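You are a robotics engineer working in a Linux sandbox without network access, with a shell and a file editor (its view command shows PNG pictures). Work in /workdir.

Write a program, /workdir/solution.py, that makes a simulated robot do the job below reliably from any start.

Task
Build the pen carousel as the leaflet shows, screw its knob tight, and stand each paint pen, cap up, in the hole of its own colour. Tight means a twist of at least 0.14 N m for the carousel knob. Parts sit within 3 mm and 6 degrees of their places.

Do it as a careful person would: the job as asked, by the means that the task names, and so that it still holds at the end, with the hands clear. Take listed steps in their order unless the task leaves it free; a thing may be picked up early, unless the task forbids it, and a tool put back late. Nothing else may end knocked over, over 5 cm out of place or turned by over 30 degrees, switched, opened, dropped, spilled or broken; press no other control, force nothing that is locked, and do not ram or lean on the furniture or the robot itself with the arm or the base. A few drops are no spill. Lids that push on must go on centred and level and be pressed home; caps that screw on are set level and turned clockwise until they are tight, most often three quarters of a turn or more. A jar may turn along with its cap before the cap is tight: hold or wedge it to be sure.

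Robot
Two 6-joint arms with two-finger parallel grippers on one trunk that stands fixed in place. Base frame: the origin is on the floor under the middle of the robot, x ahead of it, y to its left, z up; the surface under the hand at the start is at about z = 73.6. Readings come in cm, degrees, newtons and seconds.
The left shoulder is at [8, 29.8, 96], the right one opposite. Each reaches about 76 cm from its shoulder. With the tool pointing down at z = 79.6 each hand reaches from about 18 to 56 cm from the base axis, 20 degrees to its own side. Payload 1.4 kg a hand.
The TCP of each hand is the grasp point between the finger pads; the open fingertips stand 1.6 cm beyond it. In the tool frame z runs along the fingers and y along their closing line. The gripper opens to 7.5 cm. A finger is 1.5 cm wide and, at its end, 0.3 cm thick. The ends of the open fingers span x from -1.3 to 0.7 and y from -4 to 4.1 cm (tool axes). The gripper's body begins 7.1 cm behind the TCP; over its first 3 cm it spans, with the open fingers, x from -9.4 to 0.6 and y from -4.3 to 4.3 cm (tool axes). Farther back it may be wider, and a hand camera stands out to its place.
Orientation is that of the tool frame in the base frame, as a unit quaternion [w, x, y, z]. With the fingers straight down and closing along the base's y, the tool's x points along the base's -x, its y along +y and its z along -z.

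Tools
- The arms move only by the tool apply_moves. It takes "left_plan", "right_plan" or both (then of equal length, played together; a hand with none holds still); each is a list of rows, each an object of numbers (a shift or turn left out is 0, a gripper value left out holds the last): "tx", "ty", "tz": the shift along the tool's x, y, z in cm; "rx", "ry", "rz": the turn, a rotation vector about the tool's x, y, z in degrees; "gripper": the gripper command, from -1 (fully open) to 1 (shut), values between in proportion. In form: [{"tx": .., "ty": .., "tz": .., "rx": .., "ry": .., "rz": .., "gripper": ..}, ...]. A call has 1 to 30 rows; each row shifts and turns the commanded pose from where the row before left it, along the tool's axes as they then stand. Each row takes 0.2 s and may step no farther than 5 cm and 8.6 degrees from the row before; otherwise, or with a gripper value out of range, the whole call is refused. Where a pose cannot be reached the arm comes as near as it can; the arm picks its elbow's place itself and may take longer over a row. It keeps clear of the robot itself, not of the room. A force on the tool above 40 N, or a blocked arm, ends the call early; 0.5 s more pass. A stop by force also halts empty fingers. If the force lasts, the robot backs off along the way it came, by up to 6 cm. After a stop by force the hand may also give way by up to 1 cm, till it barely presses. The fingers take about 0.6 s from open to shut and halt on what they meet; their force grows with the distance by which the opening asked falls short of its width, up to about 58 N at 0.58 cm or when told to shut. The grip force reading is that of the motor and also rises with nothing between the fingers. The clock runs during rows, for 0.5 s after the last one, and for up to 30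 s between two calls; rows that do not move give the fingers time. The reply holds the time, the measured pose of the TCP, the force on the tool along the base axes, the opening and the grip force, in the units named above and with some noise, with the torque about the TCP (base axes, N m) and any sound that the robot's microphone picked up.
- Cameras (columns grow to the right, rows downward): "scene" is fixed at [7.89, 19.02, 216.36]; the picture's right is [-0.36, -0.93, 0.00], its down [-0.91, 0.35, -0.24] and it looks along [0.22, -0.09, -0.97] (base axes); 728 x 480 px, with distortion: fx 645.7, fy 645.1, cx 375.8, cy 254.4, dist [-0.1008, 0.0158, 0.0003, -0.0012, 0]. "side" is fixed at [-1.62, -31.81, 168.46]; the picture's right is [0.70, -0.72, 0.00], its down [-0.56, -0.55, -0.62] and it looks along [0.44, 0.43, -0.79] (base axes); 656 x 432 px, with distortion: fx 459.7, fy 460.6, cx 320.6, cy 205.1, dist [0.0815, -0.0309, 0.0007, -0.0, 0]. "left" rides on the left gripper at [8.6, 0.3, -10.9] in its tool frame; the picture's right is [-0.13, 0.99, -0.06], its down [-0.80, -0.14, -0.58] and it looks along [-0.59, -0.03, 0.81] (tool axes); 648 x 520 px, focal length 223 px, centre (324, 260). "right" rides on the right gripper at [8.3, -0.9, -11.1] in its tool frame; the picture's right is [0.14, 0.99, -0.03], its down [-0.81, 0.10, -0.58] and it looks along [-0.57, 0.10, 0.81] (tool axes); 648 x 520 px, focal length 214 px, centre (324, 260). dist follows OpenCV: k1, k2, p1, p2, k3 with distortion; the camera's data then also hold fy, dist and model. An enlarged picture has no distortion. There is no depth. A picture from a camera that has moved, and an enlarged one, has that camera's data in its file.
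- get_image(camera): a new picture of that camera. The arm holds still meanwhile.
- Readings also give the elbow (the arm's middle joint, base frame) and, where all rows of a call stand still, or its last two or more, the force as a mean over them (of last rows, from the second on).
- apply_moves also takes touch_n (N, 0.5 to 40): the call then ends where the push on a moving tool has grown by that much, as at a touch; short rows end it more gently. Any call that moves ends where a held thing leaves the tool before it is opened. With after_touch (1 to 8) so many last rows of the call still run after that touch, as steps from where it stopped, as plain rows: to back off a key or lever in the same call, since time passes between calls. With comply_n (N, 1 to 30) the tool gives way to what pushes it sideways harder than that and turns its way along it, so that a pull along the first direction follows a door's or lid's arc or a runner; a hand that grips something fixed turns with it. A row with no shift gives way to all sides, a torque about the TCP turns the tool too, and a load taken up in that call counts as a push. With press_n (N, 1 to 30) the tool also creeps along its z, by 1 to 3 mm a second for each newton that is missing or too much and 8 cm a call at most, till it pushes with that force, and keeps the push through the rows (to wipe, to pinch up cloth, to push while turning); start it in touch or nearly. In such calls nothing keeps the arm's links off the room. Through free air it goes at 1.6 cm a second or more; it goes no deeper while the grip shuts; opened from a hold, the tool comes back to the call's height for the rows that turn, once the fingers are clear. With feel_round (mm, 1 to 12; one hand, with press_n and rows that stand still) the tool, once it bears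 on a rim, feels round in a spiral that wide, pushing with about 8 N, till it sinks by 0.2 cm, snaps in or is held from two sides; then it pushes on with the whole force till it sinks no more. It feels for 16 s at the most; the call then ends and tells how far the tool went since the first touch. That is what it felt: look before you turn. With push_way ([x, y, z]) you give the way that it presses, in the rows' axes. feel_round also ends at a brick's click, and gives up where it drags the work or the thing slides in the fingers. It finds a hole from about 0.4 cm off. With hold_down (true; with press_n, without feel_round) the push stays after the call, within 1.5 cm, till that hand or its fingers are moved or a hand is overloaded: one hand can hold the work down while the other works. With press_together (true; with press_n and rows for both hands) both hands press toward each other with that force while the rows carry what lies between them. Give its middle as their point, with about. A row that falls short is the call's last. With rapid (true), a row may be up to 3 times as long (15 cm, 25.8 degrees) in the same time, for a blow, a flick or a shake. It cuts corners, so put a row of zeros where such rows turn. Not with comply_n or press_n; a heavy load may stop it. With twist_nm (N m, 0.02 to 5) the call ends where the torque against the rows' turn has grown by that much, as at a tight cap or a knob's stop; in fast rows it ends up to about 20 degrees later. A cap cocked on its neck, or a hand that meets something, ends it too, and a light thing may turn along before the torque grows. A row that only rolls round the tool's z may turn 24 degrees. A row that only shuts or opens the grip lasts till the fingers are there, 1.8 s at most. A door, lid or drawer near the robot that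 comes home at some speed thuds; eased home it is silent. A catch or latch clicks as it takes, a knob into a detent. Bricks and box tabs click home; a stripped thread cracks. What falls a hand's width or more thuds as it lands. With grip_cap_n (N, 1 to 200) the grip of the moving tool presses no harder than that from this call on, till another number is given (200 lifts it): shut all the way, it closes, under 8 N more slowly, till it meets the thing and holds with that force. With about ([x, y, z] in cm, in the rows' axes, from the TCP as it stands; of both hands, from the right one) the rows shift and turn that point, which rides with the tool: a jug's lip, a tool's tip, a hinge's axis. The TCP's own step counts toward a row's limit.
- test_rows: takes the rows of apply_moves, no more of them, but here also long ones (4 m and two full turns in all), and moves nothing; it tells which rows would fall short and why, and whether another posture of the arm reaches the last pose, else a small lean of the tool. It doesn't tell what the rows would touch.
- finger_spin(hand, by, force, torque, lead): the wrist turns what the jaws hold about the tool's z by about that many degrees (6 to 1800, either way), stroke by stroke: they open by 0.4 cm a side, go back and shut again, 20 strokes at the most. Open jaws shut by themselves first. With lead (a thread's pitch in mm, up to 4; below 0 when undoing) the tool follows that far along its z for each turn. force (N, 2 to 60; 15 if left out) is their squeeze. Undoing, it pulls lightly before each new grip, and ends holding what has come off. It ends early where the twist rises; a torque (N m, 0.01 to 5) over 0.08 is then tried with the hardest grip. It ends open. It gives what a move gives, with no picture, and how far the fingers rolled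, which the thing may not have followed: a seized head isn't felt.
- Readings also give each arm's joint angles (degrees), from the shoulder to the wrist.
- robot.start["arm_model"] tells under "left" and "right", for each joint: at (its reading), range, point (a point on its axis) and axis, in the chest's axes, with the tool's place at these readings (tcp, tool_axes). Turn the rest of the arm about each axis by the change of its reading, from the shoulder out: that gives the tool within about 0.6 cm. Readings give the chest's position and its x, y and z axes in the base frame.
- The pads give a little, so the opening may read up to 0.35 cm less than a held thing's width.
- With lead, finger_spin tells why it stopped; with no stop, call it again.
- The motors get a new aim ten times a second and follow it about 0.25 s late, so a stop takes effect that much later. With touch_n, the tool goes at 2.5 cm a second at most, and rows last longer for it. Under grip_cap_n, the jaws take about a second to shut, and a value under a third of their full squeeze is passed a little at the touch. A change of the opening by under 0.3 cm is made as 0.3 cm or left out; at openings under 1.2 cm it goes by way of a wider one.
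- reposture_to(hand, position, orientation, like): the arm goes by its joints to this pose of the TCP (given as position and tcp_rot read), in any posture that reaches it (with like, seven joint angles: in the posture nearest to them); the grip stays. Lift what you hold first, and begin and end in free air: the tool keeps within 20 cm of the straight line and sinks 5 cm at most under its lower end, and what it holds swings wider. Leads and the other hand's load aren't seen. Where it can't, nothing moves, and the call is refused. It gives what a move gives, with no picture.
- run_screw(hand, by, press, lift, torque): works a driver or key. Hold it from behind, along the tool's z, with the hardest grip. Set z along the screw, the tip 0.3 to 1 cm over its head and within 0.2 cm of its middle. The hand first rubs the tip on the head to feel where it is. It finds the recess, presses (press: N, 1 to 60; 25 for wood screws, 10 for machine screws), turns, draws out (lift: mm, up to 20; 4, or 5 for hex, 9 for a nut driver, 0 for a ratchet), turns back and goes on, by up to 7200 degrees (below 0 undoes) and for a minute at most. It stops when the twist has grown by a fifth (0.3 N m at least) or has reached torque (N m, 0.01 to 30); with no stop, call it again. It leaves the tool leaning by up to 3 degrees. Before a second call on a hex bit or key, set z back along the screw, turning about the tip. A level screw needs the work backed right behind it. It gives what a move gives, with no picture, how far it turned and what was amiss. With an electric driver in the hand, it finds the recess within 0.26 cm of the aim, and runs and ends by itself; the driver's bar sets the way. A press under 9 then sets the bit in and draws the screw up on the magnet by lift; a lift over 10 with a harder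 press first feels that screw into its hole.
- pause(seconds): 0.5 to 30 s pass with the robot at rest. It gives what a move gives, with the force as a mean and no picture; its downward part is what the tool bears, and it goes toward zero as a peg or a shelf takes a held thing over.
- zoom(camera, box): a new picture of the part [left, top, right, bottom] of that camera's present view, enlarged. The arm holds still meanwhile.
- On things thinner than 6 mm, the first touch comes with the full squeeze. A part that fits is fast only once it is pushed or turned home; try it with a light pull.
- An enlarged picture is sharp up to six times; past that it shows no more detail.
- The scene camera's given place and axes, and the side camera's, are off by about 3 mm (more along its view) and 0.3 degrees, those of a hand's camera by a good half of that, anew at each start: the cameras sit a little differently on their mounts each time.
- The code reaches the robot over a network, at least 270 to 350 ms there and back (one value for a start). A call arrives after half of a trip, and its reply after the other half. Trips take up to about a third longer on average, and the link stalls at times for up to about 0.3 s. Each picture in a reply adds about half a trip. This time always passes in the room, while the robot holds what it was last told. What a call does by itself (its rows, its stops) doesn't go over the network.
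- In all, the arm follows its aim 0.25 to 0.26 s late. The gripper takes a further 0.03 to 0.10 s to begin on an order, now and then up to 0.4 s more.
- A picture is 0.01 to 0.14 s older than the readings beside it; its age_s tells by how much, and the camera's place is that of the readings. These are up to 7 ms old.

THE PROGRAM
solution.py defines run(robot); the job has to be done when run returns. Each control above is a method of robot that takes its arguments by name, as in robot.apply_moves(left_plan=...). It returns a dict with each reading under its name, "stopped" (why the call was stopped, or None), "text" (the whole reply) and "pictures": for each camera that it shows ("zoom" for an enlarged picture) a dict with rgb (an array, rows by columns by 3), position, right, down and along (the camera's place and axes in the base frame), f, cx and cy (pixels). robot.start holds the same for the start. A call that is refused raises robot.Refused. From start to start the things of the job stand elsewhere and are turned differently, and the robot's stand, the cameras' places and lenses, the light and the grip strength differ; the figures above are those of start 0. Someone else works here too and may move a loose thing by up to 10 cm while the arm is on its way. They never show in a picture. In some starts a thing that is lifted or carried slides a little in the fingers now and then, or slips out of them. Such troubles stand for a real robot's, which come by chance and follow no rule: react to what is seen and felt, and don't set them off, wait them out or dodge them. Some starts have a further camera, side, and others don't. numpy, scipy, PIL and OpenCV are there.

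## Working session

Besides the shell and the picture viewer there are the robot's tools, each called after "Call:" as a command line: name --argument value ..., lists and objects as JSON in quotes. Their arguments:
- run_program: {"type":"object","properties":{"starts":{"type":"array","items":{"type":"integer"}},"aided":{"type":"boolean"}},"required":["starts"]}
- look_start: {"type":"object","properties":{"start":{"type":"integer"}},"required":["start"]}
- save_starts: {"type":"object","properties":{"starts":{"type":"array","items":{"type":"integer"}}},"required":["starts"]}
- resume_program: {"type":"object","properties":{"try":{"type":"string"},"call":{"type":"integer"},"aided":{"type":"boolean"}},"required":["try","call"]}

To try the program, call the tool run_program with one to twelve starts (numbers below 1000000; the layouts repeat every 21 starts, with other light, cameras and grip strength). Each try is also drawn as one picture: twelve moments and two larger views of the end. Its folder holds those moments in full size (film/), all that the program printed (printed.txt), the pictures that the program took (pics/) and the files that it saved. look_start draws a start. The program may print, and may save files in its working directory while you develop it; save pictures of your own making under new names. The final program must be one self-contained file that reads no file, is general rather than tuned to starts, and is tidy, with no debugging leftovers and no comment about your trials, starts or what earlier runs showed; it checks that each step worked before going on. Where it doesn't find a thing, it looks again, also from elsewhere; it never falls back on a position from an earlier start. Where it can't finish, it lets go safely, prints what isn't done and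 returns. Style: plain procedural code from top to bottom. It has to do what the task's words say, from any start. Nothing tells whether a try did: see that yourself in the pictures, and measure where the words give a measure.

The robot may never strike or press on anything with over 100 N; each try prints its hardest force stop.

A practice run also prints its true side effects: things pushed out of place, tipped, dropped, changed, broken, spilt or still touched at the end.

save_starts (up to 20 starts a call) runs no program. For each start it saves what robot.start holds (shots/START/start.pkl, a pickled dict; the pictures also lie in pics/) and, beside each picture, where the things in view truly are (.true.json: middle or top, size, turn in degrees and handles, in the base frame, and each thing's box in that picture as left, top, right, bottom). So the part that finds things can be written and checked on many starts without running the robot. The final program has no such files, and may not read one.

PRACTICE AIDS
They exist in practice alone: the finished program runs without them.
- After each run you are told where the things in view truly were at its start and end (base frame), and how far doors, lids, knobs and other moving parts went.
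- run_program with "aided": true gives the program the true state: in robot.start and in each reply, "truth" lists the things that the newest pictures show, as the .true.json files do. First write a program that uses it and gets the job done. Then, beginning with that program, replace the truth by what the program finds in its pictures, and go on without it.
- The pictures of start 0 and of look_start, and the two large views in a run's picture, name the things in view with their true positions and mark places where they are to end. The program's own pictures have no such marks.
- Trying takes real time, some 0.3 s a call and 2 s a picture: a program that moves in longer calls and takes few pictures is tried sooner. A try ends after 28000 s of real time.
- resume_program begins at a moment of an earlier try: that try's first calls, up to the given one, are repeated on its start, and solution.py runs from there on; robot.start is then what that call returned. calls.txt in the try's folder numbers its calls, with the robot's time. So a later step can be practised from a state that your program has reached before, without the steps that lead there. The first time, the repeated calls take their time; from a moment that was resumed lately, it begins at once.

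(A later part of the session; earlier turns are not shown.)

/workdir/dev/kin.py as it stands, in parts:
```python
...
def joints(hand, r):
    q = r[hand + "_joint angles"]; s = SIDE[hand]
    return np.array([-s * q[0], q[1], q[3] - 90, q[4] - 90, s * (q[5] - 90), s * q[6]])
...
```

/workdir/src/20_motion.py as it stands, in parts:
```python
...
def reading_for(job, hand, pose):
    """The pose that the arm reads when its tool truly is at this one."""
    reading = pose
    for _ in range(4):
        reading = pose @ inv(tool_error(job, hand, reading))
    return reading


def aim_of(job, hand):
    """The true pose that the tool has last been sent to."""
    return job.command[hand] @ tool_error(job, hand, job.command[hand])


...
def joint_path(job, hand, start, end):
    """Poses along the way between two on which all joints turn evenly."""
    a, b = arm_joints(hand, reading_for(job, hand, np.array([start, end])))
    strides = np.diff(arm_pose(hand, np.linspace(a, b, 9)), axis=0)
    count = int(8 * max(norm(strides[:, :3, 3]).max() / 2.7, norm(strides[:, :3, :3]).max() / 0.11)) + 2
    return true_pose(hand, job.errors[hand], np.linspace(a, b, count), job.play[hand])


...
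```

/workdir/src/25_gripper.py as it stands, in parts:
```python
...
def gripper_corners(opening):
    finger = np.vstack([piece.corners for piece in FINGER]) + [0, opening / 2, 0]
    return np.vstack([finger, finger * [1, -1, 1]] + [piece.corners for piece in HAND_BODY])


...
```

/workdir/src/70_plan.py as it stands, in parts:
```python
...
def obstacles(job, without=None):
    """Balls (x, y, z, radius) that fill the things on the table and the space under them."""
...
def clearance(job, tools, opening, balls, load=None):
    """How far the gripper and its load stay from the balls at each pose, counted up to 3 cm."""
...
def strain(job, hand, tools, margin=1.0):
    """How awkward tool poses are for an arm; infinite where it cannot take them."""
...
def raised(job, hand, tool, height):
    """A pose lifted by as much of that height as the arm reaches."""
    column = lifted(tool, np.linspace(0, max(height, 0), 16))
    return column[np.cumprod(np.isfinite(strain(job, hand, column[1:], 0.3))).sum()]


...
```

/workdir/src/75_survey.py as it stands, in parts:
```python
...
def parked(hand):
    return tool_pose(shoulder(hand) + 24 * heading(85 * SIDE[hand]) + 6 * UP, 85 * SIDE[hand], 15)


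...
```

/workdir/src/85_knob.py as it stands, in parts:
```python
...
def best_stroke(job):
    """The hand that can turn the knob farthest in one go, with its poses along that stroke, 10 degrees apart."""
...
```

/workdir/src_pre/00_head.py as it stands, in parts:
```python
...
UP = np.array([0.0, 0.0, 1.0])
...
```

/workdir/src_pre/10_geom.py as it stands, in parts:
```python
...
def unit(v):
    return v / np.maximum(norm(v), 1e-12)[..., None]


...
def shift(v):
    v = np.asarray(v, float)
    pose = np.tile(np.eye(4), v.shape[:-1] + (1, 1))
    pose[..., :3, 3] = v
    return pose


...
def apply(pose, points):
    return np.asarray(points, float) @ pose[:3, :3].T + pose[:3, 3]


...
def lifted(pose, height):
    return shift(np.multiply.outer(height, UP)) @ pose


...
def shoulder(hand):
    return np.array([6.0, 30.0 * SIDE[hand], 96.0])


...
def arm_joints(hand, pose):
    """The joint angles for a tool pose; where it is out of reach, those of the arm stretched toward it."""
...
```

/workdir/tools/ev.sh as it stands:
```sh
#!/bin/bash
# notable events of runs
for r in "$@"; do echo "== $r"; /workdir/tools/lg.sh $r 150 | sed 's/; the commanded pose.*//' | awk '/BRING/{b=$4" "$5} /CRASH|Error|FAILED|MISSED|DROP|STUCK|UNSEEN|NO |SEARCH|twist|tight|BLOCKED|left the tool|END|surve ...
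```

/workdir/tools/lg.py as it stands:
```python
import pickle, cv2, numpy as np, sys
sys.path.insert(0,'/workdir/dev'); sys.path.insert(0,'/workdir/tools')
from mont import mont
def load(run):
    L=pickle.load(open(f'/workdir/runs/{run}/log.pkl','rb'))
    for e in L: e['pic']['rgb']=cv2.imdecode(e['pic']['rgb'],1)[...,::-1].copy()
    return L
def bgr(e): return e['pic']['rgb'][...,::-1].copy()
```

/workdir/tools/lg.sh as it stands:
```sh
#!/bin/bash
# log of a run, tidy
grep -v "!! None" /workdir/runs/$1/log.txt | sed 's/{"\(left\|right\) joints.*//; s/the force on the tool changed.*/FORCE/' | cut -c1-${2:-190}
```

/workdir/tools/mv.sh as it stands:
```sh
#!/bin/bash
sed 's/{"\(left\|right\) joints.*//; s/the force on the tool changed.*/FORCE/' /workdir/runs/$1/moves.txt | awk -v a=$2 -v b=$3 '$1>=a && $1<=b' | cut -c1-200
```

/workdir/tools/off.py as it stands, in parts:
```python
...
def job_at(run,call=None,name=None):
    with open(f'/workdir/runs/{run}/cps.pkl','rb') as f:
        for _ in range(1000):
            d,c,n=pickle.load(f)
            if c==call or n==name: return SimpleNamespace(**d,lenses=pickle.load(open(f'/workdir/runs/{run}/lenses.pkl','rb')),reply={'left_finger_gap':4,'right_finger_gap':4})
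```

Call:
run_program --starts '[88,94,102,91,86,118,100,96,95,85]' --aided true

```text
start 88: the program ran to its end; ended at 1421 s after 725 calls; force stops 0; side effects: none; picture: runs/027_start88/film.png
truly, at the start (base frame, cm): thrust bearing middle [36.6, 22.9, 74.8], turned -53.0 degrees; pen tray middle [54.7, 25.5, 75.3], turned -120.0 degrees; short spacer middle [45.0, 20.6, 75.0], turned -33.0 degrees; colour wheel middle [54.4, -4.2, 75.6], turned 3.0 degrees; long spacer middle [37.0, -6.7, 75.5], turned -110.0 degrees; nib dish middle [44.0, 35.5, 75.0], turned -172.0 degrees; brass collar middle [38.6, 4.6, 74.8], turned -86.0 degrees; red paint pen middle [53.2, 41.6, 81.0], turned 4.0 degrees; orange paint pen middle [54.2, -19.1, 81.0], turned -123.0 degrees; yellow paint pen middle [53.4, 46.2, 81.0], turned -30.0 degrees; green paint pen middle [58.0, -21.6, 81.0], turned 143.0 degrees; teal paint pen middle [55.5, -25.5, 81.0], turned 101.0 degrees; blue paint pen middle [48.7, 46.4, 81.0], turned 30.0 degrees; purple paint pen middle [51.6, -22.9, 81.0], turned 55.0 degrees; pink paint pen middle [57.8, 41.5, 81.0], turned -116.0 degrees; brown paint pen middle [47.7, -20.4, 81.0], turned 35.0 degrees
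truly, at the end (base frame, cm): thrust bearing middle [52.5, 9.7, 76.2], turned -66.0 degrees; pen tray middle [52.5, 9.7, 77.7], turned -144.0 degrees; short spacer middle [52.5, 9.7, 79.5], turned -49.0 degrees; colour wheel middle [52.5, 9.7, 81.5], turned 23.0 degrees; long spacer middle [52.5, 9.7, 84.0], turned -92.0 degrees; nib dish middle [52.4, 9.7, 86.0], turned 156.0 degrees; brass collar middle [52.4, 9.7, 87.2], turned -67.0 degrees; red paint pen middle [50.3, 14.6, 83.6], turned -31.0 degrees; orange paint pen middle [53.1, 15.1, 83.6], turned -165.0 degrees; yellow paint pen middle [55.7, 14.0, 83.6], turned -64.0 degrees; green paint pen middle [57.4, 11.9, 83.6], turned -175.0 degrees; teal paint pen middle [57.8, 9.1, 83.6], turned 111.0 degrees; blue paint pen middle [56.8, 6.5, 83.6], turned -12.0 degrees; purple paint pen middle [54.6, 4.8, 83.6], turned 74.0 degrees; pink paint pen middle [51.9, 4.4, 83.6], turned -149.0 degrees; brown paint pen middle [49.3, 5.4, 83.6], turned 63.0 degrees
The carousel is built, its knob is tight and the pens stand in their holes.

start 94: the program ran to its end; ended at 1915 s after 1037 calls; force stops 0; side effects: none; picture: runs/027_start94/film.png
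truly, at the start (base frame, cm): thrust bearing middle [36.2, 18.3, 75.8], turned 111.0 degrees; pen tray middle [46.5, -4.6, 76.3], turned -1.0 degrees; short spacer middle [29.6, -10.5, 76.0], turned 106.0 degrees; colour wheel middle [53.1, 27.3, 76.6], turned 133.0 degrees; long spacer middle [37.2, 24.7, 76.5], turned 29.0 degrees; nib dish middle [27.0, 6.6, 76.0], turned -124.0 degrees; brass collar middle [34.0, 8.1, 75.8], turned -23.0 degrees; red paint pen middle [43.0, -18.0, 82.1], turned -161.0 degrees; orange paint pen middle [48.2, -22.2, 82.1], turned 74.0 degrees; yellow paint pen middle [52.4, -17.0, 82.1], turned -79.0 degrees; green paint pen middle [47.6, 47.1, 82.1], turned -93.0 degrees; teal paint pen middle [53.6, 44.0, 82.1], turned -62.0 degrees; blue paint pen middle [56.6, 50.0, 82.1], turned 43.0 degrees; purple paint pen middle [43.5, -22.7, 82.1], turned 130.0 degrees; pink paint pen middle [58.1, 45.5, 82.1], turned 156.0 degrees; brown paint pen middle [52.1, 48.5, 82.1], turned -143.0 degrees
truly, at the end (base frame, cm): thrust bearing middle [45.6, 12.8, 77.3], turned 94.0 degrees; pen tray middle [45.6, 12.8, 78.8], turned -2.0 degrees; short spacer middle [45.6, 12.8, 80.6], turned 117.0 degrees; colour wheel middle [45.6, 12.8, 82.6], turned 82.0 degrees; long spacer middle [45.6, 12.8, 85.2], turned -18.0 degrees; nib dish middle [45.6, 12.8, 87.1], turned 179.0 degrees; brass collar middle [45.6, 12.8, 88.4], turned -37.0 degrees; red paint pen middle [40.2, 13.7, 84.7], turned -134.0 degrees; orange paint pen middle [41.3, 16.3, 84.7], turned 106.0 degrees; yellow paint pen middle [43.6, 17.9, 84.7], turned -62.0 degrees; green paint pen middle [46.4, 18.2, 84.7], turned -111.0 degrees; teal paint pen middle [49.0, 17.1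, 84.7], turned -96.0 degrees; blue paint pen middle [50.7, 14.8, 84.7], turned -5.0 degrees; purple paint pen middle [51.0, 12.1, 84.7], turned -180.0 degrees; pink paint pen middle [49.9, 9.5, 84.7], turned 120.0 degrees; brown paint pen middle [47.5, 7.7, 84.7], turned -151.0 degrees
The carousel is built, its knob is tight and the pens stand in their holes.

start 102: the program ran to its end; ended at 597 s after 303 calls; force stops 0; side effects: none; picture: runs/027_start102/film.png
truly, at the start (base frame, cm): thrust bearing middle [37.2, -4.5, 75.6], turned -36.0 degrees; pen tray middle [52.0, -21.5, 76.1], turned 37.0 degrees; short spacer middle [39.5, -9.7, 75.8], turned 117.0 degrees; colour wheel middle [52.0, 10.2, 76.4], turned -80.0 degrees; long spacer middle [41.0, 2.3, 76.3], turned 84.0 degrees; nib dish middle [29.9, 1.8, 75.3], turned 51.0 degrees; brass collar middle [38.4, -40.2, 75.6], turned -12.0 degrees; red paint pen middle [50.5, -38.9, 82.0], turned -16.0 degrees; orange paint pen middle [56.2, 29.9, 82.0], turned 119.0 degrees; yellow paint pen middle [57.5, 25.2, 82.0], turned 118.0 degrees; green paint pen middle [47.1, -35.5, 82.0], turned -134.0 degrees; teal paint pen middle [48.2, 22.7, 82.0], turned -132.0 degrees; blue paint pen middle [52.8, 23.9, 82.0], turned -20.0 degrees; purple paint pen middle [47.1, -42.3, 82.0], turned -156.0 degrees; pink paint pen middle [43.7, -38.9, 82.0], turned 56.0 degrees; brown paint pen middle [50.5, -45.7, 82.0], turned 174.0 degrees
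truly, at the end (base frame, cm): thrust bearing middle [49.6, -7.1, 77.1], turned -48.0 degrees; pen tray middle [49.5, -7.1, 78.6], turned 53.0 degrees; short spacer middle [49.5, -7.1, 80.5], turned 114.0 degrees; colour wheel middle [49.5, -7.1, 82.6], turned -96.0 degrees; long spacer middle [49.5, -7.1, 85.2], turned 70.0 degrees; nib dish middle [49.6, -7.1, 87.2], turned 114.0 degrees; brass collar middle [49.5, -7.1, 88.4], turned -5.0 degrees; red paint pen middle [50.5, -38.9, 82.0], turned -16.0 degrees; orange paint pen middle [56.2, 29.9, 82.0], turned 119.0 degrees; yellow paint pen middle [57.5, 25.2, 82.0], turned 118.0 degrees; green paint pen middle [47.1, -35.5, 82.0], turned -134.0 degrees; teal paint pen middle [48.2, 22.7, 82.0], turned -132.0 degrees; blue paint pen middle [52.8, 23.9, 82.0], turned -20.0 degrees; purple paint pen middle [47.1, -42.3, 82.0], turned -156.0 degrees; pink paint pen middle [43.7, -38.9, 82.0], turned 56.0 degrees; brown paint pen middle [50.5, -45.7, 82.0], turned 174.0 degrees
Not done: the knob is not tight and the pens are not in place

start 91: the program ran to its end; ended at 1329 s after 687 calls; force stops 0; side effects: none; picture: runs/027_start91/film.png
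truly, at the start (base frame, cm): thrust bearing middle [31.1, 21.3, 76.6], turned 57.0 degrees; pen tray middle [50.7, 2.0, 77.2], turned -163.0 degrees; short spacer middle [30.1, -7.1, 75.7], turned -166.0 degrees; colour wheel middle [44.0, 36.1, 77.5], turned -123.0 degrees; long spacer middle [33.4, 27.7, 77.4], turned 3.0 degrees; nib dish middle [24.5, 32.7, 76.9], turned 26.0 degrees; brass collar middle [33.3, 11.4, 76.6], turned 141.0 degrees; red paint pen middle [50.0, -16.4, 83.0], turned 33.0 degrees; orange paint pen middle [48.0, -12.1, 83.0], turned -152.0 degrees; yellow paint pen middle [58.7, -12.4, 83.0], turned 11.0 degrees; green paint pen middle [54.4, -14.4, 83.0], turned -162.0 degrees; teal paint pen middle [40.1, 46.6, 83.0], turned -131.0 degrees; blue paint pen middle [41.5, 53.2, 83.0], turned 165.0 degrees; purple paint pen middle [56.7, -8.1, 83.0], turned 95.0 degrees; pink paint pen middle [33.5, 48.1, 83.0], turned -156.0 degrees; brown paint pen middle [36.1, 44.0, 83.0], turned 153.0 degrees
truly, at the end (base frame, cm): thrust bearing middle [44.6, 18.2, 78.1], turned 40.0 degrees; pen tray middle [44.7, 18.2, 79.7], turned -152.0 degrees; short spacer middle [44.6, 18.1, 81.5], turned -114.0 degrees; colour wheel middle [44.6, 18.2, 83.6], turned -146.0 degrees; long spacer middle [44.6, 18.2, 86.2], turned -2.0 degrees; nib dish middle [44.6, 18.2, 88.2], turned -9.0 degrees; brass collar middle [44.6, 18.2, 89.4], turned 176.0 degrees; red paint pen middle [47.7, 13.5, 85.7], turned 62.0 degrees; orange paint pen middle [44.9, 12.6, 85.7], turned -130.0 degrees; yellow paint pen middle [42.1, 13.2, 85.7], turned 60.0 degrees; green paint pen middle [40.0, 15.1, 85.7], turned -134.0 degrees; teal paint pen middle [39.1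, 17.8, 85.7], turned 163.0 degrees; blue paint pen middle [39.6, 20.7, 85.7], turned 115.0 degrees; purple paint pen middle [41.5, 22.8, 85.7], turned 93.0 degrees; pink paint pen middle [44.3, 23.7, 85.7], turned 176.0 degrees; brown paint pen middle [47.1, 23.1, 85.7], turned 124.0 degrees
The carousel is built, its knob is tight and the pens stand in their holes.

start 86: the program ran to its end; ended at 1338 s after 689 calls; force stops 0; side effects: none; picture: runs/027_start86/film.png
truly, at the start (base frame, cm): thrust bearing middle [27.5, 30.5, 74.8], turned -70.0 degrees; pen tray middle [45.9, 44.1, 75.4], turned 102.0 degrees; short spacer middle [31.7, 36.3, 75.1], turned -67.0 degrees; colour wheel middle [46.5, 9.5, 75.7], turned 65.0 degrees; long spacer middle [29.1, 34.2, 75.6], turned 4.0 degrees; nib dish middle [23.3, 17.6, 75.1], turned 51.0 degrees; brass collar middle [26.3, 41.1, 74.8], turned -164.0 degrees; red paint pen middle [45.2, -4.8, 81.8], turned 139.0 degrees; orange paint pen middle [51.4, -8.9, 81.8], turned -14.0 degrees; yellow paint pen middle [33.7, 55.5, 81.8], turned -30.0 degrees; green paint pen middle [33.4, 60.7, 81.8], turned -29.0 degrees; teal paint pen middle [50.3, -3.8, 81.8], turned 100.0 degrees; blue paint pen middle [38.6, 60.9, 81.8], turned 29.0 degrees; purple paint pen middle [55.5, -2.7, 81.8], turned -117.0 degrees; pink paint pen middle [46.3, -9.9, 81.8], turned -120.0 degrees; brown paint pen middle [43.9, 61.2, 81.8], turned 77.0 degrees
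truly, at the end (base frame, cm): thrust bearing middle [40.5, 26.5, 76.5], turned -100.0 degrees; pen tray middle [40.5, 26.5, 78.1], turned 84.0 degrees; short spacer middle [40.5, 26.6, 80.1], turned -175.0 degrees; colour wheel middle [40.4, 26.6, 82.4], turned 81.0 degrees; long spacer middle [40.5, 26.5, 85.2], turned -37.0 degrees; nib dish middle [40.5, 26.5, 87.4], turned 92.0 degrees; brass collar middle [40.5, 26.6, 88.8], turned 106.0 degrees; red paint pen middle [34.4, 27.5, 84.7], turned -179.0 degrees; orange paint pen middle [35.7, 30.4, 84.7], turned 16.0 degrees; yellow paint pen middle [38.3, 32.2, 84.7], turned -52.0 degrees; green paint pen middle [41.4, 32.6, 84.7], turned -69.0 degrees; teal paint pen middle [44.3, 31.3, 84.7], turned 142.0 degrees; blue paint pen middle [46.1, 28.7, 84.7], turned 18.0 degrees; purple paint pen middle [46.4, 25.6, 84.7], turned -84.0 degrees; pink paint pen middle [45.1, 22.8, 84.7], turned -98.0 degrees; brown paint pen middle [42.6, 20.9, 84.7], turned 35.0 degrees
The carousel is built, its knob is tight and the pens stand in their holes.

start 118: the program ran to its end; ended at 1472 s after 743 calls; force stops 0; side effects: none; picture: runs/027_start118/film.png
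truly, at the start (base frame, cm): thrust bearing middle [40.2, 11.7, 74.8], turned -52.0 degrees; pen tray middle [50.9, -10.5, 75.4], turned 180.0 degrees; short spacer middle [39.2, -34.5, 74.0], turned 102.0 degrees; colour wheel middle [55.8, 20.5, 75.7], turned 90.0 degrees; long spacer middle [39.3, 16.0, 75.6], turned 136.0 degrees; nib dish middle [38.2, -0.5, 75.1], turned 149.0 degrees; brass collar middle [42.6, 15.4, 74.8], turned 16.0 degrees; red paint pen middle [52.9, 36.5, 81.2], turned 166.0 degrees; orange paint pen middle [47.4, -21.5, 81.2], turned -101.0 degrees; yellow paint pen middle [63.6, 36.8, 81.2], turned 133.0 degrees; green paint pen middle [52.0, -22.8, 81.2], turned 28.0 degrees; teal paint pen middle [44.9, -30.7, 81.2], turned 70.0 degrees; blue paint pen middle [49.5, -32.0, 81.2], turned 131.0 degrees; purple paint pen middle [54.9, 40.9, 81.2], turned -72.0 degrees; pink paint pen middle [57.3, 34.5, 81.2], turned -60.0 degrees; brown paint pen middle [46.2, -26.1, 81.2], turned -59.0 degrees
truly, at the end (base frame, cm): thrust bearing middle [50.7, 6.1, 76.3], turned -51.0 degrees; pen tray middle [50.7, 6.1, 77.9], turned -145.0 degrees; short spacer middle [50.6, 6.1, 79.7], turned -147.0 degrees; colour wheel middle [50.6, 6.1, 81.8], turned 71.0 degrees; long spacer middle [50.6, 6.1, 84.3], turned 124.0 degrees; nib dish middle [50.6, 6.1, 86.3], turned 148.0 degrees; brass collar middle [50.6, 6.1, 87.6], turned 15.0 degrees; red paint pen middle [45.3, 7.9, 83.9], turned 133.0 degrees; orange paint pen middle [46.9, 10.3, 83.9], turned -92.0 degrees; yellow paint pen middle [49.5, 11.5, 83.9], turned 69.0 degrees; green paint pen middle [52.4, 11.3, 83.9], turned 46.0 degrees; teal paint pen middle [54.8, 9.7, 83.9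], turned 120.0 degrees; blue paint pen middle [56.0, 7.1, 83.9], turned 169.0 degrees; purple paint pen middle [55.8, 4.3, 83.9], turned -96.0 degrees; pink paint pen middle [54.2, 1.9, 83.9], turned -93.0 degrees; brown paint pen middle [51.7, 0.6, 83.9], turned -32.0 degrees
The carousel is built, its knob is tight and the pens stand in their holes.

start 100: the program ran to its end; ended at 1277 s after 675 calls; force stops 0; side effects: none; picture: runs/027_start100/film.png
truly, at the start (base frame, cm): thrust bearing middle [28.6, 32.5, 74.8], turned 151.0 degrees; pen tray middle [48.0, 17.7, 75.5], turned 6.0 degrees; short spacer middle [29.4, 28.5, 75.2], turned 74.0 degrees; colour wheel middle [42.8, 48.3, 75.8], turned -159.0 degrees; long spacer middle [23.2, 36.4, 75.7], turned 89.0 degrees; nib dish middle [23.3, 45.1, 75.2], turned 20.0 degrees; brass collar middle [34.1, 38.0, 74.8], turned -154.0 degrees; red paint pen middle [39.2, 66.7, 82.0], turned 33.0 degrees; orange paint pen middle [49.6, -0.3, 82.0], turned 103.0 degrees; yellow paint pen middle [52.6, 6.7, 82.0], turned -54.0 degrees; green paint pen middle [44.4, 67.8, 82.0], turned -84.0 degrees; teal paint pen middle [54.6, 1.8, 82.0], turned 99.0 degrees; blue paint pen middle [35.1, 60.3, 82.0], turned -154.0 degrees; purple paint pen middle [57.5, 8.7, 82.0], turned -147.0 degrees; pink paint pen middle [40.3, 61.4, 82.0], turned -115.0 degrees; brown paint pen middle [34.0, 65.5, 82.0], turned 50.0 degrees
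truly, at the end (base frame, cm): thrust bearing middle [42.4, 32.2, 76.5], turned -176.0 degrees; pen tray middle [42.4, 32.2, 78.3], turned 28.0 degrees; short spacer middle [42.4, 32.2, 80.3], turned -142.0 degrees; colour wheel middle [42.4, 32.1, 82.6], turned -178.0 degrees; long spacer middle [42.5, 32.1, 85.5], turned 50.0 degrees; nib dish middle [42.4, 32.2, 87.7], turned 21.0 degrees; brass collar middle [42.4, 32.2, 89.1], turned -123.0 degrees; red paint pen middle [42.6, 25.9, 85.0], turned -15.0 degrees; orange paint pen middle [39.4, 26.7, 85.0], turned 135.0 degrees; yellow paint pen middle [37.1, 28.9, 85.0], turned -33.0 degrees; green paint pen middle [36.1, 32.0, 85.0], turned -125.0 degrees; teal paint pen middle [36.9, 35.1, 85.0], turned 118.0 degrees; blue paint pen middle [39.1, 37.4, 85.0], turned -164.0 degrees; purple paint pen middle [42.1, 38.3, 85.0], turned -108.0 degrees; pink paint pen middle [45.3, 37.6, 85.0], turned -155.0 degrees; brown paint pen middle [47.6, 35.4, 85.0], turned 40.0 degrees
The carousel is built, its knob is tight and the pens stand in their holes.

start 96: the program ran to its end; ended at 1714 s after 889 calls; force stops 0; side effects: none; picture: runs/027_start96/film.png
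truly, at the start (base frame, cm): thrust bearing middle [34.3, 7.7, 75.6], turned -58.0 degrees; pen tray middle [55.5, 17.6, 76.1], turned 173.0 degrees; short spacer middle [36.6, -2.4, 75.9], turned -65.0 degrees; colour wheel middle [53.1, -12.8, 76.4], turned 156.0 degrees; long spacer middle [37.1, 14.4, 76.3], turned -129.0 degrees; nib dish middle [35.9, 29.3, 75.9], turned -110.0 degrees; brass collar middle [37.4, -31.2, 75.6], turned 128.0 degrees; red paint pen middle [53.9, 36.9, 82.0], turned 88.0 degrees; orange paint pen middle [47.7, -26.4, 82.0], turned -45.0 degrees; yellow paint pen middle [49.1, 37.1, 82.0], turned 63.0 degrees; green paint pen middle [43.5, -28.7, 82.0], turned -167.0 degrees; teal paint pen middle [50.0, -30.6, 82.0], turned -137.0 degrees; blue paint pen middle [53.7, 32.1, 82.0], turned -109.0 degrees; purple paint pen middle [54.2, -28.2, 82.0], turned 24.0 degrees; pink paint pen middle [58.6, 36.7, 82.0], turned -119.0 degrees; brown paint pen middle [51.8, -24.1, 82.0], turned -148.0 degrees
truly, at the end (base frame, cm): thrust bearing middle [48.6, 3.7, 77.1], turned -51.0 degrees; pen tray middle [48.6, 3.7, 78.6], turned 149.0 degrees; short spacer middle [48.6, 3.7, 80.4], turned -59.0 degrees; colour wheel middle [48.6, 3.7, 82.5], turned 170.0 degrees; long spacer middle [48.6, 3.7, 85.1], turned -130.0 degrees; nib dish middle [48.6, 3.7, 87.1], turned -139.0 degrees; brass collar middle [48.6, 3.7, 88.4], turned 169.0 degrees; red paint pen middle [47.6, -1.7, 84.6], turned 43.0 degrees; orange paint pen middle [45.0, -0.5, 84.6], turned -29.0 degrees; yellow paint pen middle [43.4, 1.9, 84.6], turned 25.0 degrees; green paint pen middle [43.1, 4.7, 84.6], turned -165.0 degrees; teal paint pen middle [44.4,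 7.3, 84.6], turned -89.0 degrees; blue paint pen middle [46.7, 8.9, 84.6], turned -156.0 degrees; purple paint pen middle [49.5, 9.2, 84.6], turned 64.0 degrees; pink paint pen middle [52.1, 7.9, 84.6], turned -146.0 degrees; brown paint pen middle [53.8, 5.6, 84.6], turned -118.0 degrees
The carousel is built, its knob is tight and the pens stand in their holes.

start 95: the program ran to its end; ended at 1661 s after 842 calls; force stops 0; side effects: none; picture: runs/027_start95/film.png
truly, at the start (base frame, cm): thrust bearing middle [39.6, 0.7, 75.1], turned 68.0 degrees; pen tray middle [54.5, -17.3, 75.8], turned 77.0 degrees; short spacer middle [65.2, -32.7, 75.4], turned 61.0 degrees; colour wheel middle [49.8, 16.8, 76.1], turned -165.0 degrees; long spacer middle [36.9, 8.3, 76.0], turned -63.0 degrees; nib dish middle [30.5, 2.6, 75.4], turned 109.0 degrees; brass collar middle [38.5, -8.6, 75.1], turned 78.0 degrees; red paint pen middle [52.5, 29.6, 82.0], turned -105.0 degrees; orange paint pen middle [58.4, -34.0, 82.0], turned 101.0 degrees; yellow paint pen middle [57.8, -28.9, 82.0], turned -66.0 degrees; green paint pen middle [42.6, 35.4, 82.0], turned 95.0 degrees; teal paint pen middle [53.8, -39.7, 82.0], turned -17.0 degrees; blue paint pen middle [42.2, 30.2, 82.0], turned -71.0 degrees; purple paint pen middle [52.8, 34.7, 82.0], turned 112.0 degrees; pink paint pen middle [47.4, 29.9, 82.0], turned 130.0 degrees; brown paint pen middle [52.7, -29.4, 82.0], turned -4.0 degrees
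truly, at the end (base frame, cm): thrust bearing middle [48.7, -1.8, 76.8], turned 62.0 degrees; pen tray middle [48.7, -1.8, 78.4], turned 102.0 degrees; short spacer middle [48.8, -1.8, 80.4], turned 126.0 degrees; colour wheel middle [48.7, -1.7, 82.6], turned 175.0 degrees; long spacer middle [48.7, -1.8, 85.4], turned -96.0 degrees; nib dish middle [48.7, -1.7, 87.6], turned 126.0 degrees; brass collar middle [48.7, -1.7, 88.9], turned 74.0 degrees; red paint pen middle [48.2, -7.7, 84.9], turned -139.0 degrees; orange paint pen middle [45.3, -6.6, 84.9], turned 117.0 degrees; yellow paint pen middle [43.3, -4.2, 84.9], turned -38.0 degrees; green paint pen middle [42.8, -1.2, 84.9], turned 43.0 degrees; teal paint pen middle [43.8, 1.7, 84.9], turned 51.0 degrees; blue paint pen middle [46.2, 3.7, 84.9], turned -113.0 degrees; purple paint pen middle [49.3, 4.2, 84.9], turned 89.0 degrees; pink paint pen middle [52.2, 3.2, 84.9], turned 108.0 degrees; brown paint pen middle [54.2, 0.8, 84.9], turned 35.0 degrees
The carousel is built, its knob is tight and the pens stand in their holes.

start 85: the program ran to its end; ended at 1426 s after 717 calls; force stops 0; side effects: none; picture: runs/027_start85/film.png
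truly, at the start (base frame, cm): thrust bearing middle [38.0, 0.6, 74.8], turned 76.0 degrees; pen tray middle [50.8, 17.6, 75.4], turned 29.0 degrees; short spacer middle [25.9, 9.9, 74.1], turned 108.0 degrees; colour wheel middle [58.1, -16.7, 75.7], turned -154.0 degrees; long spacer middle [36.1, 5.5, 75.6], turned -128.0 degrees; nib dish middle [32.7, 25.0, 75.1], turned 15.0 degrees; brass collar middle [37.9, -3.0, 74.8], turned 102.0 degrees; red paint pen middle [54.3, -31.3, 81.4], turned -102.0 degrees; orange paint pen middle [46.9, 37.6, 81.4], turned 159.0 degrees; yellow paint pen middle [59.2, -30.7, 81.4], turned 29.0 degrees; green paint pen middle [37.3, 35.3, 81.4], turned 120.0 degrees; teal paint pen middle [59.9, -35.6, 81.4], turned -92.0 degrees; blue paint pen middle [64.8, -35.0, 81.4], turned 45.0 degrees; purple paint pen middle [42.1, 36.4, 81.4], turned -61.0 degrees; pink paint pen middle [43.3, 31.6, 81.4], turned -178.0 degrees; brown paint pen middle [48.1, 32.8, 81.4], turned 83.0 degrees
truly, at the end (base frame, cm): thrust bearing middle [49.9, 1.7, 76.4], turned 46.0 degrees; pen tray middle [49.9, 1.6, 78.0], turned 4.0 degrees; short spacer middle [49.9, 1.7, 79.8], turned 99.0 degrees; colour wheel middle [49.8, 1.7, 82.0], turned -135.0 degrees; long spacer middle [49.8, 1.7, 84.7], turned -144.0 degrees; nib dish middle [49.8, 1.7, 86.7], turned -14.0 degrees; brass collar middle [49.8, 1.7, 88.0], turned 95.0 degrees; red paint pen middle [53.9, -2.4, 84.2], turned -73.0 degrees; orange paint pen middle [51.3, -3.9, 84.2], turned 104.0 degrees; yellow paint pen middle [48.4, -3.9, 84.2], turned 57.0 degrees; green paint pen middle [45.8, -2.4, 84.2], turned 73.0 degrees; teal paint pen middle [44.3, 0.2, 84.2], turned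 -63.0 degrees; blue paint pen middle [44.3, 3.1, 84.2], turned 103.0 degrees; purple paint pen middle [45.7, 5.7, 84.2], turned -107.0 degrees; pink paint pen middle [48.3, 7.2, 84.2], turned 125.0 degrees; brown paint pen middle [51.2, 7.2, 84.2], turned 56.0 degrees
The carousel is built, its knob is tight and the pens stand in their holes.
```

```bash
cd /workdir; tools/ev.sh 027_start{102,94,88,91,86,118,100,96,95,85} | cut -c1-200
```

```text
== 027_start102
nib dish: [215 v70]   UNSEEN nib dish r [0.09] moved [-0.58 -0.81 -0.42] [-5.61 -7.28  1.25] truth d[-2.26  2.48  1.15] tilt 0
nib dish: [217 v71]   UNSEEN nib dish r [0.11] moved [ 1.1   0.44 -0.48] [-6.78 -6.22 -0.79] truth d[-0.58  3.73  1.09] tilt 0
nib dish: [230 v81]  SEARCH nib dish False (array([ 36.46, -18.12,  74.54]), array([-0.01, -0.  ,  1.  ]), 'truth d[-0.05 -0.23 -0.49] tilt 0')
nib dish: [252 v86] done nib dish tries 3 cpu 99.2 wall 667.49 MB 257
knob home_sites: [303 v96]   NO TRAVEL
knob home_sites: [303 v96] tightened False 0
knob home_sites: [303 v96]   NO TRAVEL
knob home_sites: [303 v96] tightened False 0
knob home_sites: [303 v96]   NO TRAVEL
knob home_sites: [303 v96] tightened False 0
knob home_sites: [303 v96] END the knob is not tight and the pens are not in place
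knob home_sites: [303 v96]   NO TRAVEL
== 027_start94
knob home_sites: [349 v81]   final twist 0.25 20
knob home_sites: [352 v82] tightened True 88
yellow pen: [424 v98]   UNSEEN colour wheel s [0.38] moved [-0.48 -0.01 -0.53] [-0.18  0.03  2.46] truth d[ 0.35 -1.05  0.69] tilt 0
blue pen: [509 v118]   UNSEEN colour wheel l [0.28] moved [-0.51 -0.21  0.23] [-0.07  0.01  3.05] truth d[ 0.32 -1.25  1.45] tilt 0
blue pen: [513 v118]   MISSED 3 [ 0.45 -0.21  0.76]
blue pen: [519 v120]   UNSEEN colour wheel l [0.29] moved [-0.56 -0.36  0.22] [ 0.02 -0.    0.65] truth d[ 0.27 -1.39  1.45] tilt 0
blue pen: [524 v120]   MISSED 4 [ 0.54 -0.15  0.7 ]
blue pen: [530 v122]   UNSEEN colour wheel l [0.39] moved [-0.5  -0.21  0.23] [-0.05  0.   -2.15] truth d[ 0.33 -1.24  1.45] tilt 0
blue pen: [536 v122]   MISSED 4 [ 0.44 -0.16  0.72]
blue pen: [542 v124]   UNSEEN colour wheel l [0.26] moved [-0.47 -0.17  0.22] [ 0.02 -0.   -4.98] truth d[ 0.36 -1.21  1.44] tilt 0
blue pen: [548 v124]   MISSED 4 [ 0.45 -0.18  0.66]
blue pen: [554 v126]   UNSEEN colour wheel l [0.22] moved [-0.46 -0.15  0.22] [-0.01  0.   -6.55] truth d[ 0.37 -1.18  1.44] tilt 1
blue pen: [561 v126]   MISSED 4 [ 0.29 -0.17  0.73]
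blue pen: [590 v133]   MISSED 3 [ 0.41 -0.24  0.81]
blue pen: [596 v135]   UNSEEN colour wheel l [0.25] moved [-0.37 -0.21 -0.13] [-0.06 -0.01  3.48] truth d[ 0.46 -1.24  1.09] tilt 1
blue pen: [602 v135]   MISSED 4 [ 0.59 -0.17  0.69]
blue pen: [608 v137]   UNSEEN colour wheel l [0.14] moved [-0.17  0.63 -0.5 ] [-0.06 -0.01 -2.39] truth d[ 0.66 -0.41  0.73] tilt 1
blue pen: [613 v137]   MISSED 4 [ 0.24 -0.21  0.68]
blue pen: [620 v139]   UNSEEN colour wheel l [0.19] moved [-0.08 -0.4  -0.38] [0.06 0.01 2.44] truth d[ 0.75 -1.43  0.84] tilt 1
blue pen: [625 v139]   MISSED 4 [ 0.56 -0.17  0.67]
blue pen: [631 v141]   UNSEEN colour wheel l [0.14] moved [ 0.18  0.35 -0.58] [-0.01 -0.   -6.61] truth d[ 1.01 -0.69  0.54] tilt 1
blue pen: [636 v141]   MISSED 3 [ 0.43 -0.04  0.7 ]
blue pen: [646 v143]   STUCK 2 [2.17 0.67 2.66]
blue pen: [683 v151]   UNSEEN colour wheel l [0.21] moved [-0.47 -0.22  0.18] [-0.03 -0.    4.79] truth d[ 0.36 -1.35  1.4 ] tilt 0
blue pen: [690 v151]   MISSED 4 [ 0.17 -0.2   0.71]
blue pen: [697 v153]   UNSEEN colour wheel l [0.27] moved [-0.51 -0.18  0.2 ] [0.06 0.01 2.7 ] truth d[ 0.32 -1.22  1.42] tilt 0
blue pen: [704 v153]   MISSED 4 [ 0.2  -0.18  0.7 ]
blue pen: [711 v155]   UNSEEN colour wheel l [0.3] moved [-0.52 -0.19  0.26] [0.04 0.01 1.67] truth d[ 0.31 -1.22  1.48] tilt 0
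blue pen: [717 v155]   MISSED 4 [ 0.21 -0.23  0.68]
blue pen: [730 v157]   MISSED 5 [ 0.18 -0.2   0.36]
blue pen: [737 v159]   UNSEEN colour wheel l [0.31] moved [-0.52 -0.18  0.23] [-0.01 -0.   -0.29] truth d[ 0.31 -1.22  1.45] tilt 0
blue pen: [744 v159]   MISSED 4 [ 0.24 -0.24  0.73]
blue pen: [784 v167] done blue pen tries 4 cpu 111.95 wall 3253.16 MB 260
pink pen: [838 v178]   MISSED 4 [0.18 0.05 0.59]
pink pen: [849 v180]   MISSED 4 [ 0.11 -0.1   0.72]
pink pen: [862 v182]   MISSED 4 [0.13 0.01 0.57]
pink pen: [878 v184]   MISSED 4 [ 0.51 -0.13  0.79]
brown pen: [923 v192]   MISSED 5 [0.31 0.11 0.53]
white pen: [1035 v214] END []
== 027_start88
knob home_sites: [352 v81]   final twist 0.26 20
knob home_sites: [355 v82] tightened True 92
grey pen: [673 v148]   MISSED 5 [ 0.33 -0.25  0.44]
white pen: [723 v158] END []
== 027_start91
knob home_sites: [349 v81]   final twist 0.26 20
knob home_sites: [352 v82] tightened True 86
white pen: [673 v155]   UNSEEN colour wheel l [0.14] moved [ 0.37  0.52 -0.44] [-0.01 -0.02  3.26] truth d[ 0.08  0.21 -0.56] tilt 0
white pen: [685 v156] END []
== 027_start86
knob home_sites: [256 v81]   UNSEEN knob l [0.38] moved [ 0.16 -0.07 -0.07] [-0.32 -1.17 -0.  ] 
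knob home_sites: [351 v82]   final twist 0.24 20
knob home_sites: [354 v83] tightened True 96
white pen: [688 v157] END []
== 027_start118
knob home_sites: [371 v81]   final twist 0.22 20
knob home_sites: [374 v82] tightened True 103
teal pen: [512 v112]   MISSED 5 [0.4  0.25 0.47]
white pen: [741 v157] END []
== 027_start100
knob home_sites: [345 v81]   final twist 0.27 20
knob home_sites: [348 v82] tightened True 98
white pen: [674 v155] END []
== 027_start96
knob home_sites: [262 v82]   UNSEEN knob r [0.03] moved [-0.82  0.04  0.67] [ 9.9  -2.86  3.55] 
knob home_sites: [262 v82]   NO PICK gap 4.52
knob home_sites: [274 v92]  SEARCH knob False False
knob home_sites: [346 v134]  SEARCH knob True (array([39.78, -4.65, 76.68]), array([ 0.6, -0.8,  0. ]), '')
knob home_sites: [370 v139] done knob tries 5 cpu 120.97 wall 1046.94 MB 259
knob home_sites: [478 v139]   final twist 0.22 20
knob home_sites: [481 v140] tightened True 111
orange pen: [535 v152]   MISSED 4 [ 0.23 -0.23  0.58]
orange pen: [547 v154]   MISSED 4 [ 0.28 -0.15  0.61]
green pen: [615 v168]   MISSED 5 [ 0.38 -0.19  0.46]
purple pen: [713 v188]   UNSEEN colour wheel r [0.18] moved [ 0.23 -0.66  0.85] [-0.   -0.01  7.57] truth d[-0.09 -0.64  1.18] tilt 0
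grey pen: [838 v213]   MISSED 3 [ 0.5  -0.34  0.62]
white pen: [887 v222] END []
== 027_start95
knob home_sites: [470 v103]   final twist 0.28 20
knob home_sites: [473 v104] tightened True 102
white pen: [840 v178] END []
== 027_start85
knob home_sites: [361 v81]   final twist 0.22 20
knob home_sites: [364 v82] tightened True 102
white pen: [715 v155] END []
```

```bash
cd /workdir && tools/lg.sh 027_start102 230 | tail -32
```

```text
[230 v81]  SEARCH nib dish False (array([ 36.46, -18.12,  74.54]), array([-0.01, -0.  ,  1.  ]), 'truth d[-0.05 -0.23 -0.49] tilt 0')
[230 v81]  plan ('left', 50, 0.1, 3.0, 'base', array([49.51, -7.33, 86.08]))
[235 v83]   sighted nib dish l [0.89 0.9 ] moved [-0.03 -0.04  0.17] [-0.38  0.68 -0.  ] truth d[-0.08 -0.27 -0.32] tilt 0
[242 v84]   grip [0.68 0.67 0.68 0.67] [13.9 13.6 14.1 14.5] moved [ 0.01 -0.07  0.27] [0.71 0.17 0.48] gap 5.04 truth d[ 0.05 -0.33 -0.42] tilt 0
[244 v85]   grip [0.66 0.66 0.67 0.66] [27.4 27.5 27.2 28.2] moved [-0.02  0.02  0.  ] [-0.67  0.08 -0.57] gap 5.04 truth d[ 0.02 -0.28 -0.42] tilt 0
[249 v85]   lowered 3 [ 0.24 -0.04 -0.14]
[252 v86]   sighted nib dish l [0.84] moved [ 0.1  -0.07 -0.11] [-0.17 -0.17 -0.  ] truth d[ 0.01 -0.29 -0.46] tilt 0
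[252 v86] done nib dish tries 3 cpu 99.2 wall 667.49 MB 257
[252 v86] BRING brass collar home_sites
[252 v86]  plan ('right', 40, 0.5, 0.9, 'base', array([49.52, -7.32, 87.63]))
[258 v88]   sighted brass collar r [0.78 0.76] moved [ 0.14 -0.03 -0.07] [ 0.95 -0.58 -0.02] truth d[-0.08 -0.26 -0.41] tilt 0
[265 v89]   grip [0.63 0.68 0.6  0.68] [6.5 6.3 6.6 7. ] moved [ 0.09 -0.05  0.08] [0.24 1.53 0.55] gap 1.62 truth d[ 0.23 -0.27 -0.48] tilt 2
[267 v90]   grip [0.66 0.69 0.6  0.64] [12.4 12.3 12.5 12. ] moved [-0.13 -0.04  0.05] [-0.45  0.27 -1.53] gap 1.62 truth d[-0.   -0.2  -0.45] tilt 1
[271 v90]   lowered 2 [ 0.08  0.01 -0.03]
[274 v91]   sighted brass collar r [0.73] moved [ 0.15 -0.05 -0.19] [-0.27  1.08  0.01] truth d[ 0.18 -0.28 -0.47] tilt 0
[274 v91] done brass collar tries 1 cpu 100.65 wall 724.38 MB 257
[274 v91] BRING knob home_sites
[274 v91]  plan ('left', 40, 0.0, 3.0, 'base', array([49.53, -7.32, 89.28]))
[282 v93]   sighted knob l [0.52 0.57] moved [-0.11 -0.01  0.07] [0.01 0.85 0.  ] 
[291 v94]   grip [0.63 0.63 0.61 0.63] [10.9 11.4 11.4 11.1] moved [ 0.05 -0.    0.11] [ 1.34 -0.01  1.46] gap 2.8 
[293 v95]   grip [0.62 0.61 0.61 0.62] [20.9 20.1 20.4 21.3] moved [ 0. -0. -0.] [-0.28  0.04 -0.32] gap 2.8 
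[297 v95]   lowered 1 [ 0.1  -0.07  0.06]
[303 v96]   sighted knob l [0.49] moved [-0.07 -0.04 -0.09] [ 0.13 -0.24  0.  ] 
[303 v96] done knob tries 1 cpu 102.24 wall 828.43 MB 257
[303 v96]   NO TRAVEL
[303 v96] tightened False 0
[303 v96]   NO TRAVEL
[303 v96] tightened False 0
[303 v96]   NO TRAVEL
[303 v96] tightened False 0
[303 v96] END the knob is not tight and the pens are not in place
[303 v96]   NO TRAVEL
```

View /workdir/runs/027_start102/film.png

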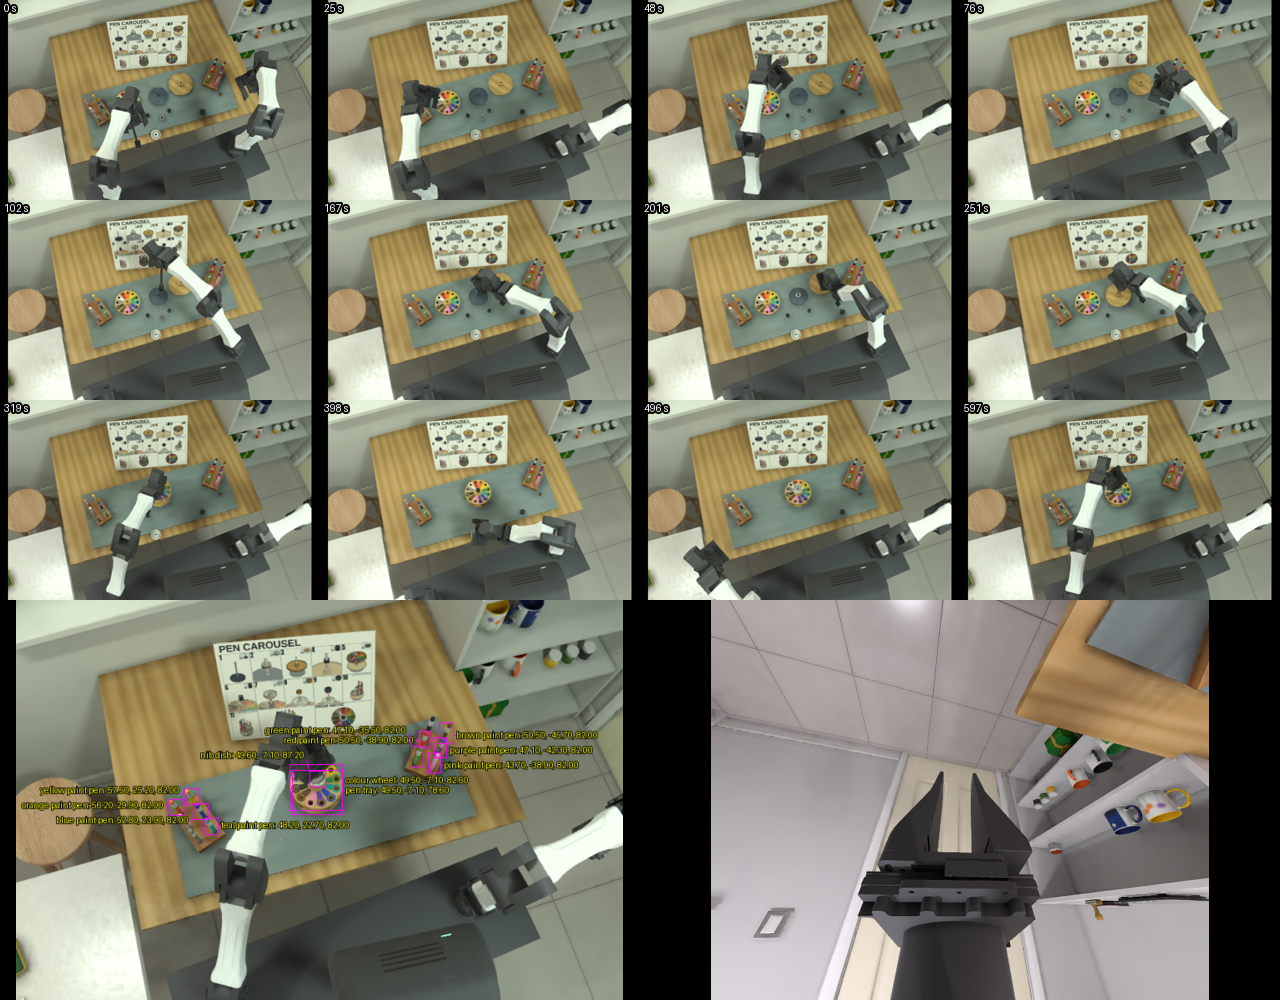

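```bash
cd /workdir && tools/mv.sh 027_start102 292 303 | cut -c1-220; cd tools; export OPENBLAS_NUM_THREADS=1; cat > t60.py <<'E'
from off import *
job=job_at('027_start102',name='tighten');h='left'
a=aim_of(job,h);print('joints cmd',arm_joints(h,job.command[h]),'meas',job.joints[h],'reading_for',arm_joints(h,reading_for(job,h,a)), a[:3,3], job.poses['knob'][:3,3])
print(job.errors[h])
col=lifted(a,np.arange(-4,5,1.));print(arm_joints(h,reading_for(job,h,col)),strain(job,h,col,.3))
print('stroke',best_stroke(job)[0])
balls=obstacles(job);goal=parked(h);opening=3.7
bottoms=[apply(p,gripper_corners(opening))[:,2].min() for p in (a,goal)]
for pull in (0,7,14,21):
  for level in job.mat_z + 2.5 + job.scale * np.array([14,  16.8, 20]):
    ends=[raised(job,h,p,level-b) for p,b in zip((a,goal),bottoms)]
    across=joint_path(job,h,*ends)
    inward = unit((shoulder(h) - across[:, :3, 3]) * [1, 1, 0]) + 0.3 * UP
    across = shift(pull * inward * np.sin(np.linspace(0, np.pi, len(across)))[:, None]) @ across
    print(pull,round(level,1),ends[0][2,3].round(1),np.isfinite(strain(job,h,across,.2))[:6].astype(int),clearance(job,across,opening,balls)[:8])
E
python3 t60.py
```

```text
292 l 2 {'touch_n': 6} [49.29, -6.04, 93.42] lag [0.48 0.01 0.73] F [1.3, -0.7, 0.2] M [0.0, 0.03, 0.0] gap 2.8 16.0   
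294 l 3 {'touch_n': 6} [49.65, -5.99, 92.11] lag [ 0.1  -0.05  0.82] F [-0.2, -0.4, -0.3] M [0.01, 0.0, 0.03] gap 2.8 17.0 [-0.02 -0.    0.34]  
295 l 1 {'touch_n': 6} [49.66, -6.01, 91.97] lag [ 0.42  0.01 -0.32] F [-0.5, -0.3, -1.1] M [0.0, -0.02, 0.02] gap 2.8 16.5 [-0.01 -0.02  0.2 ]  
296 l 1 {'touch_n': 6} [49.66, -6.01, 91.77] lag [ 0.44  0.01 -0.39] F [-0.6, 0.6, -0.8] M [0.03, -0.04, 0.03] gap 2.8 16.9 [-0. -0.  0.]  
297 l 2 {'touch_n': 5} [49.74, -6.11, 91.13] lag [0.36 0.11 0.09] F [-0.4, 0.9, -0.9] M [0.02, 0.02, -0.01] gap 2.8 16.9 [ 0.07 -0.1   0.06]  
298 l 4  [49.8, -6.1, 90.89] lag [ 0.3   0.09 -0.37] F [-1.8, 1.8, 5.2] M [0.1, -0.04, 0.01] gap 2.8 16.8   
299 l 8  [49.69, -6.22, 91.23] lag [ 0.41  0.2  -1.61] F [0.6, 0.1, 3.5] M [-0.03, -0.14, 0.03] gap 2.8 16.3   
300 l 3  [49.65, -6.13, 91.29] lag [ 0.46 -0.08 -1.34] F [-2.6, 0.6, -2.4] M [-0.01, -0.19, 0.07] gap 2.8 16.9   
301 l 2  [49.69, -6.16, 91.05] lag [ 0.42 -0.04 -0.1 ] F [-0.25, 0.07, -0.3] M [0.0, 0.0, 0.01] gap 3.7 0.0   
302 l 2  [49.45, -5.97, 93.65] lag [ 0.66 -0.23 -2.7 ] F [-2.2, 1.8, -0.3] M [-0.02, -0.04, -0.01] gap 3.7 0.1   
joints cmd [-34.08  59.43 -59.88 -25.65 -28.6  -42.09] meas [-34.07  56.45 -55.26 -27.71 -28.87 -42.19] reading_for [-34.09  59.22 -59.51 -25.83 -28.59 -42.07] [49.88 -6.77 92.83] [49.53 -7.32 89.28]
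[ 0.31  0.02  0.24 -0.1  -0.83  0.2   0.13  0.45  0.42 -3.89 -1.35  0.26  0.05 -0.05  0.02  0.02 -0.07  0.05  0.05  0.12  0.02 -0.01  0.17 -0.03  0.02 -0.16 -0.14 -0.02]
[[-33.9   58.56 -48.38 -35.94 -28.82 -42.28]
 [-33.93  58.48 -50.64 -33.67 -28.78 -42.25]
 [-33.97  58.52 -53.16 -31.27 -28.72 -42.2 ]
 [-34.03  58.69 -55.97 -28.73 -28.66 -42.13]
 [-34.09  59.22 -59.51 -25.83 -28.59 -42.07]
 [-34.13  60.99 -65.47 -21.67 -28.55 -42.05]
 [-34.16  65.11 -76.24 -14.96 -28.51 -42.06]
 [-34.15  64.12 -76.24 -13.96 -28.52 -42.07]
 [-34.14  63.15 -76.24 -12.98 -28.52 -42.07]] [0.8  0.92 1.43 1.99 2.69  inf  inf  inf  inf]
stroke right
0 90.7 92.8 [1 1 1 1 1 1] [0.28 1.01 2.7  3.   3.   3.   3.   3.  ]
0 93.4 93.1 [1 1 1 1 1 1] [0.33 1.22 2.91 3.   3.   3.   3.   3.  ]
0 96.5 93.2 [1 1 1 1 1 1] [0.33 1.26 2.96 3.   3.   3.   3.   3.  ]
7 90.7 92.8 [1 1 1 1 1 1] [0.28 1.35 3.   3.   3.   3.   3.   3.  ]
7 93.4 93.1 [1 1 1 1 1 1] [0.33 1.56 3.   3.   3.   3.   3.   3.  ]
7 96.5 93.2 [1 1 1 1 1 1] [0.33 1.61 3.   3.   3.   3.   3.   3.  ]
14 90.7 92.8 [1 1 1 1 1 1] [0.28 1.69 3.   3.   3.   3.   3.   3.  ]
14 93.4 93.1 [1 1 1 1 1 1] [0.33 1.9  3.   3.   3.   3.   3.   3.  ]
14 96.5 93.2 [1 1 1 1 1 1] [0.33 1.95 3.   3.   3.   3.   3.   3.  ]
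21 90.7 92.8 [1 1 1 1 1 1] [0.28 2.03 3.   3.   3.   3.   3.   3.  ]
21 93.4 93.1 [1 1 1 1 1 1] [0.33 2.24 3.   3.   3.   3.   3.   3.  ]
21 96.5 93.2 [1 1 1 1 1 1] [0.33 2.29 3.   3.   3.   3.   3.   3.  ]
```

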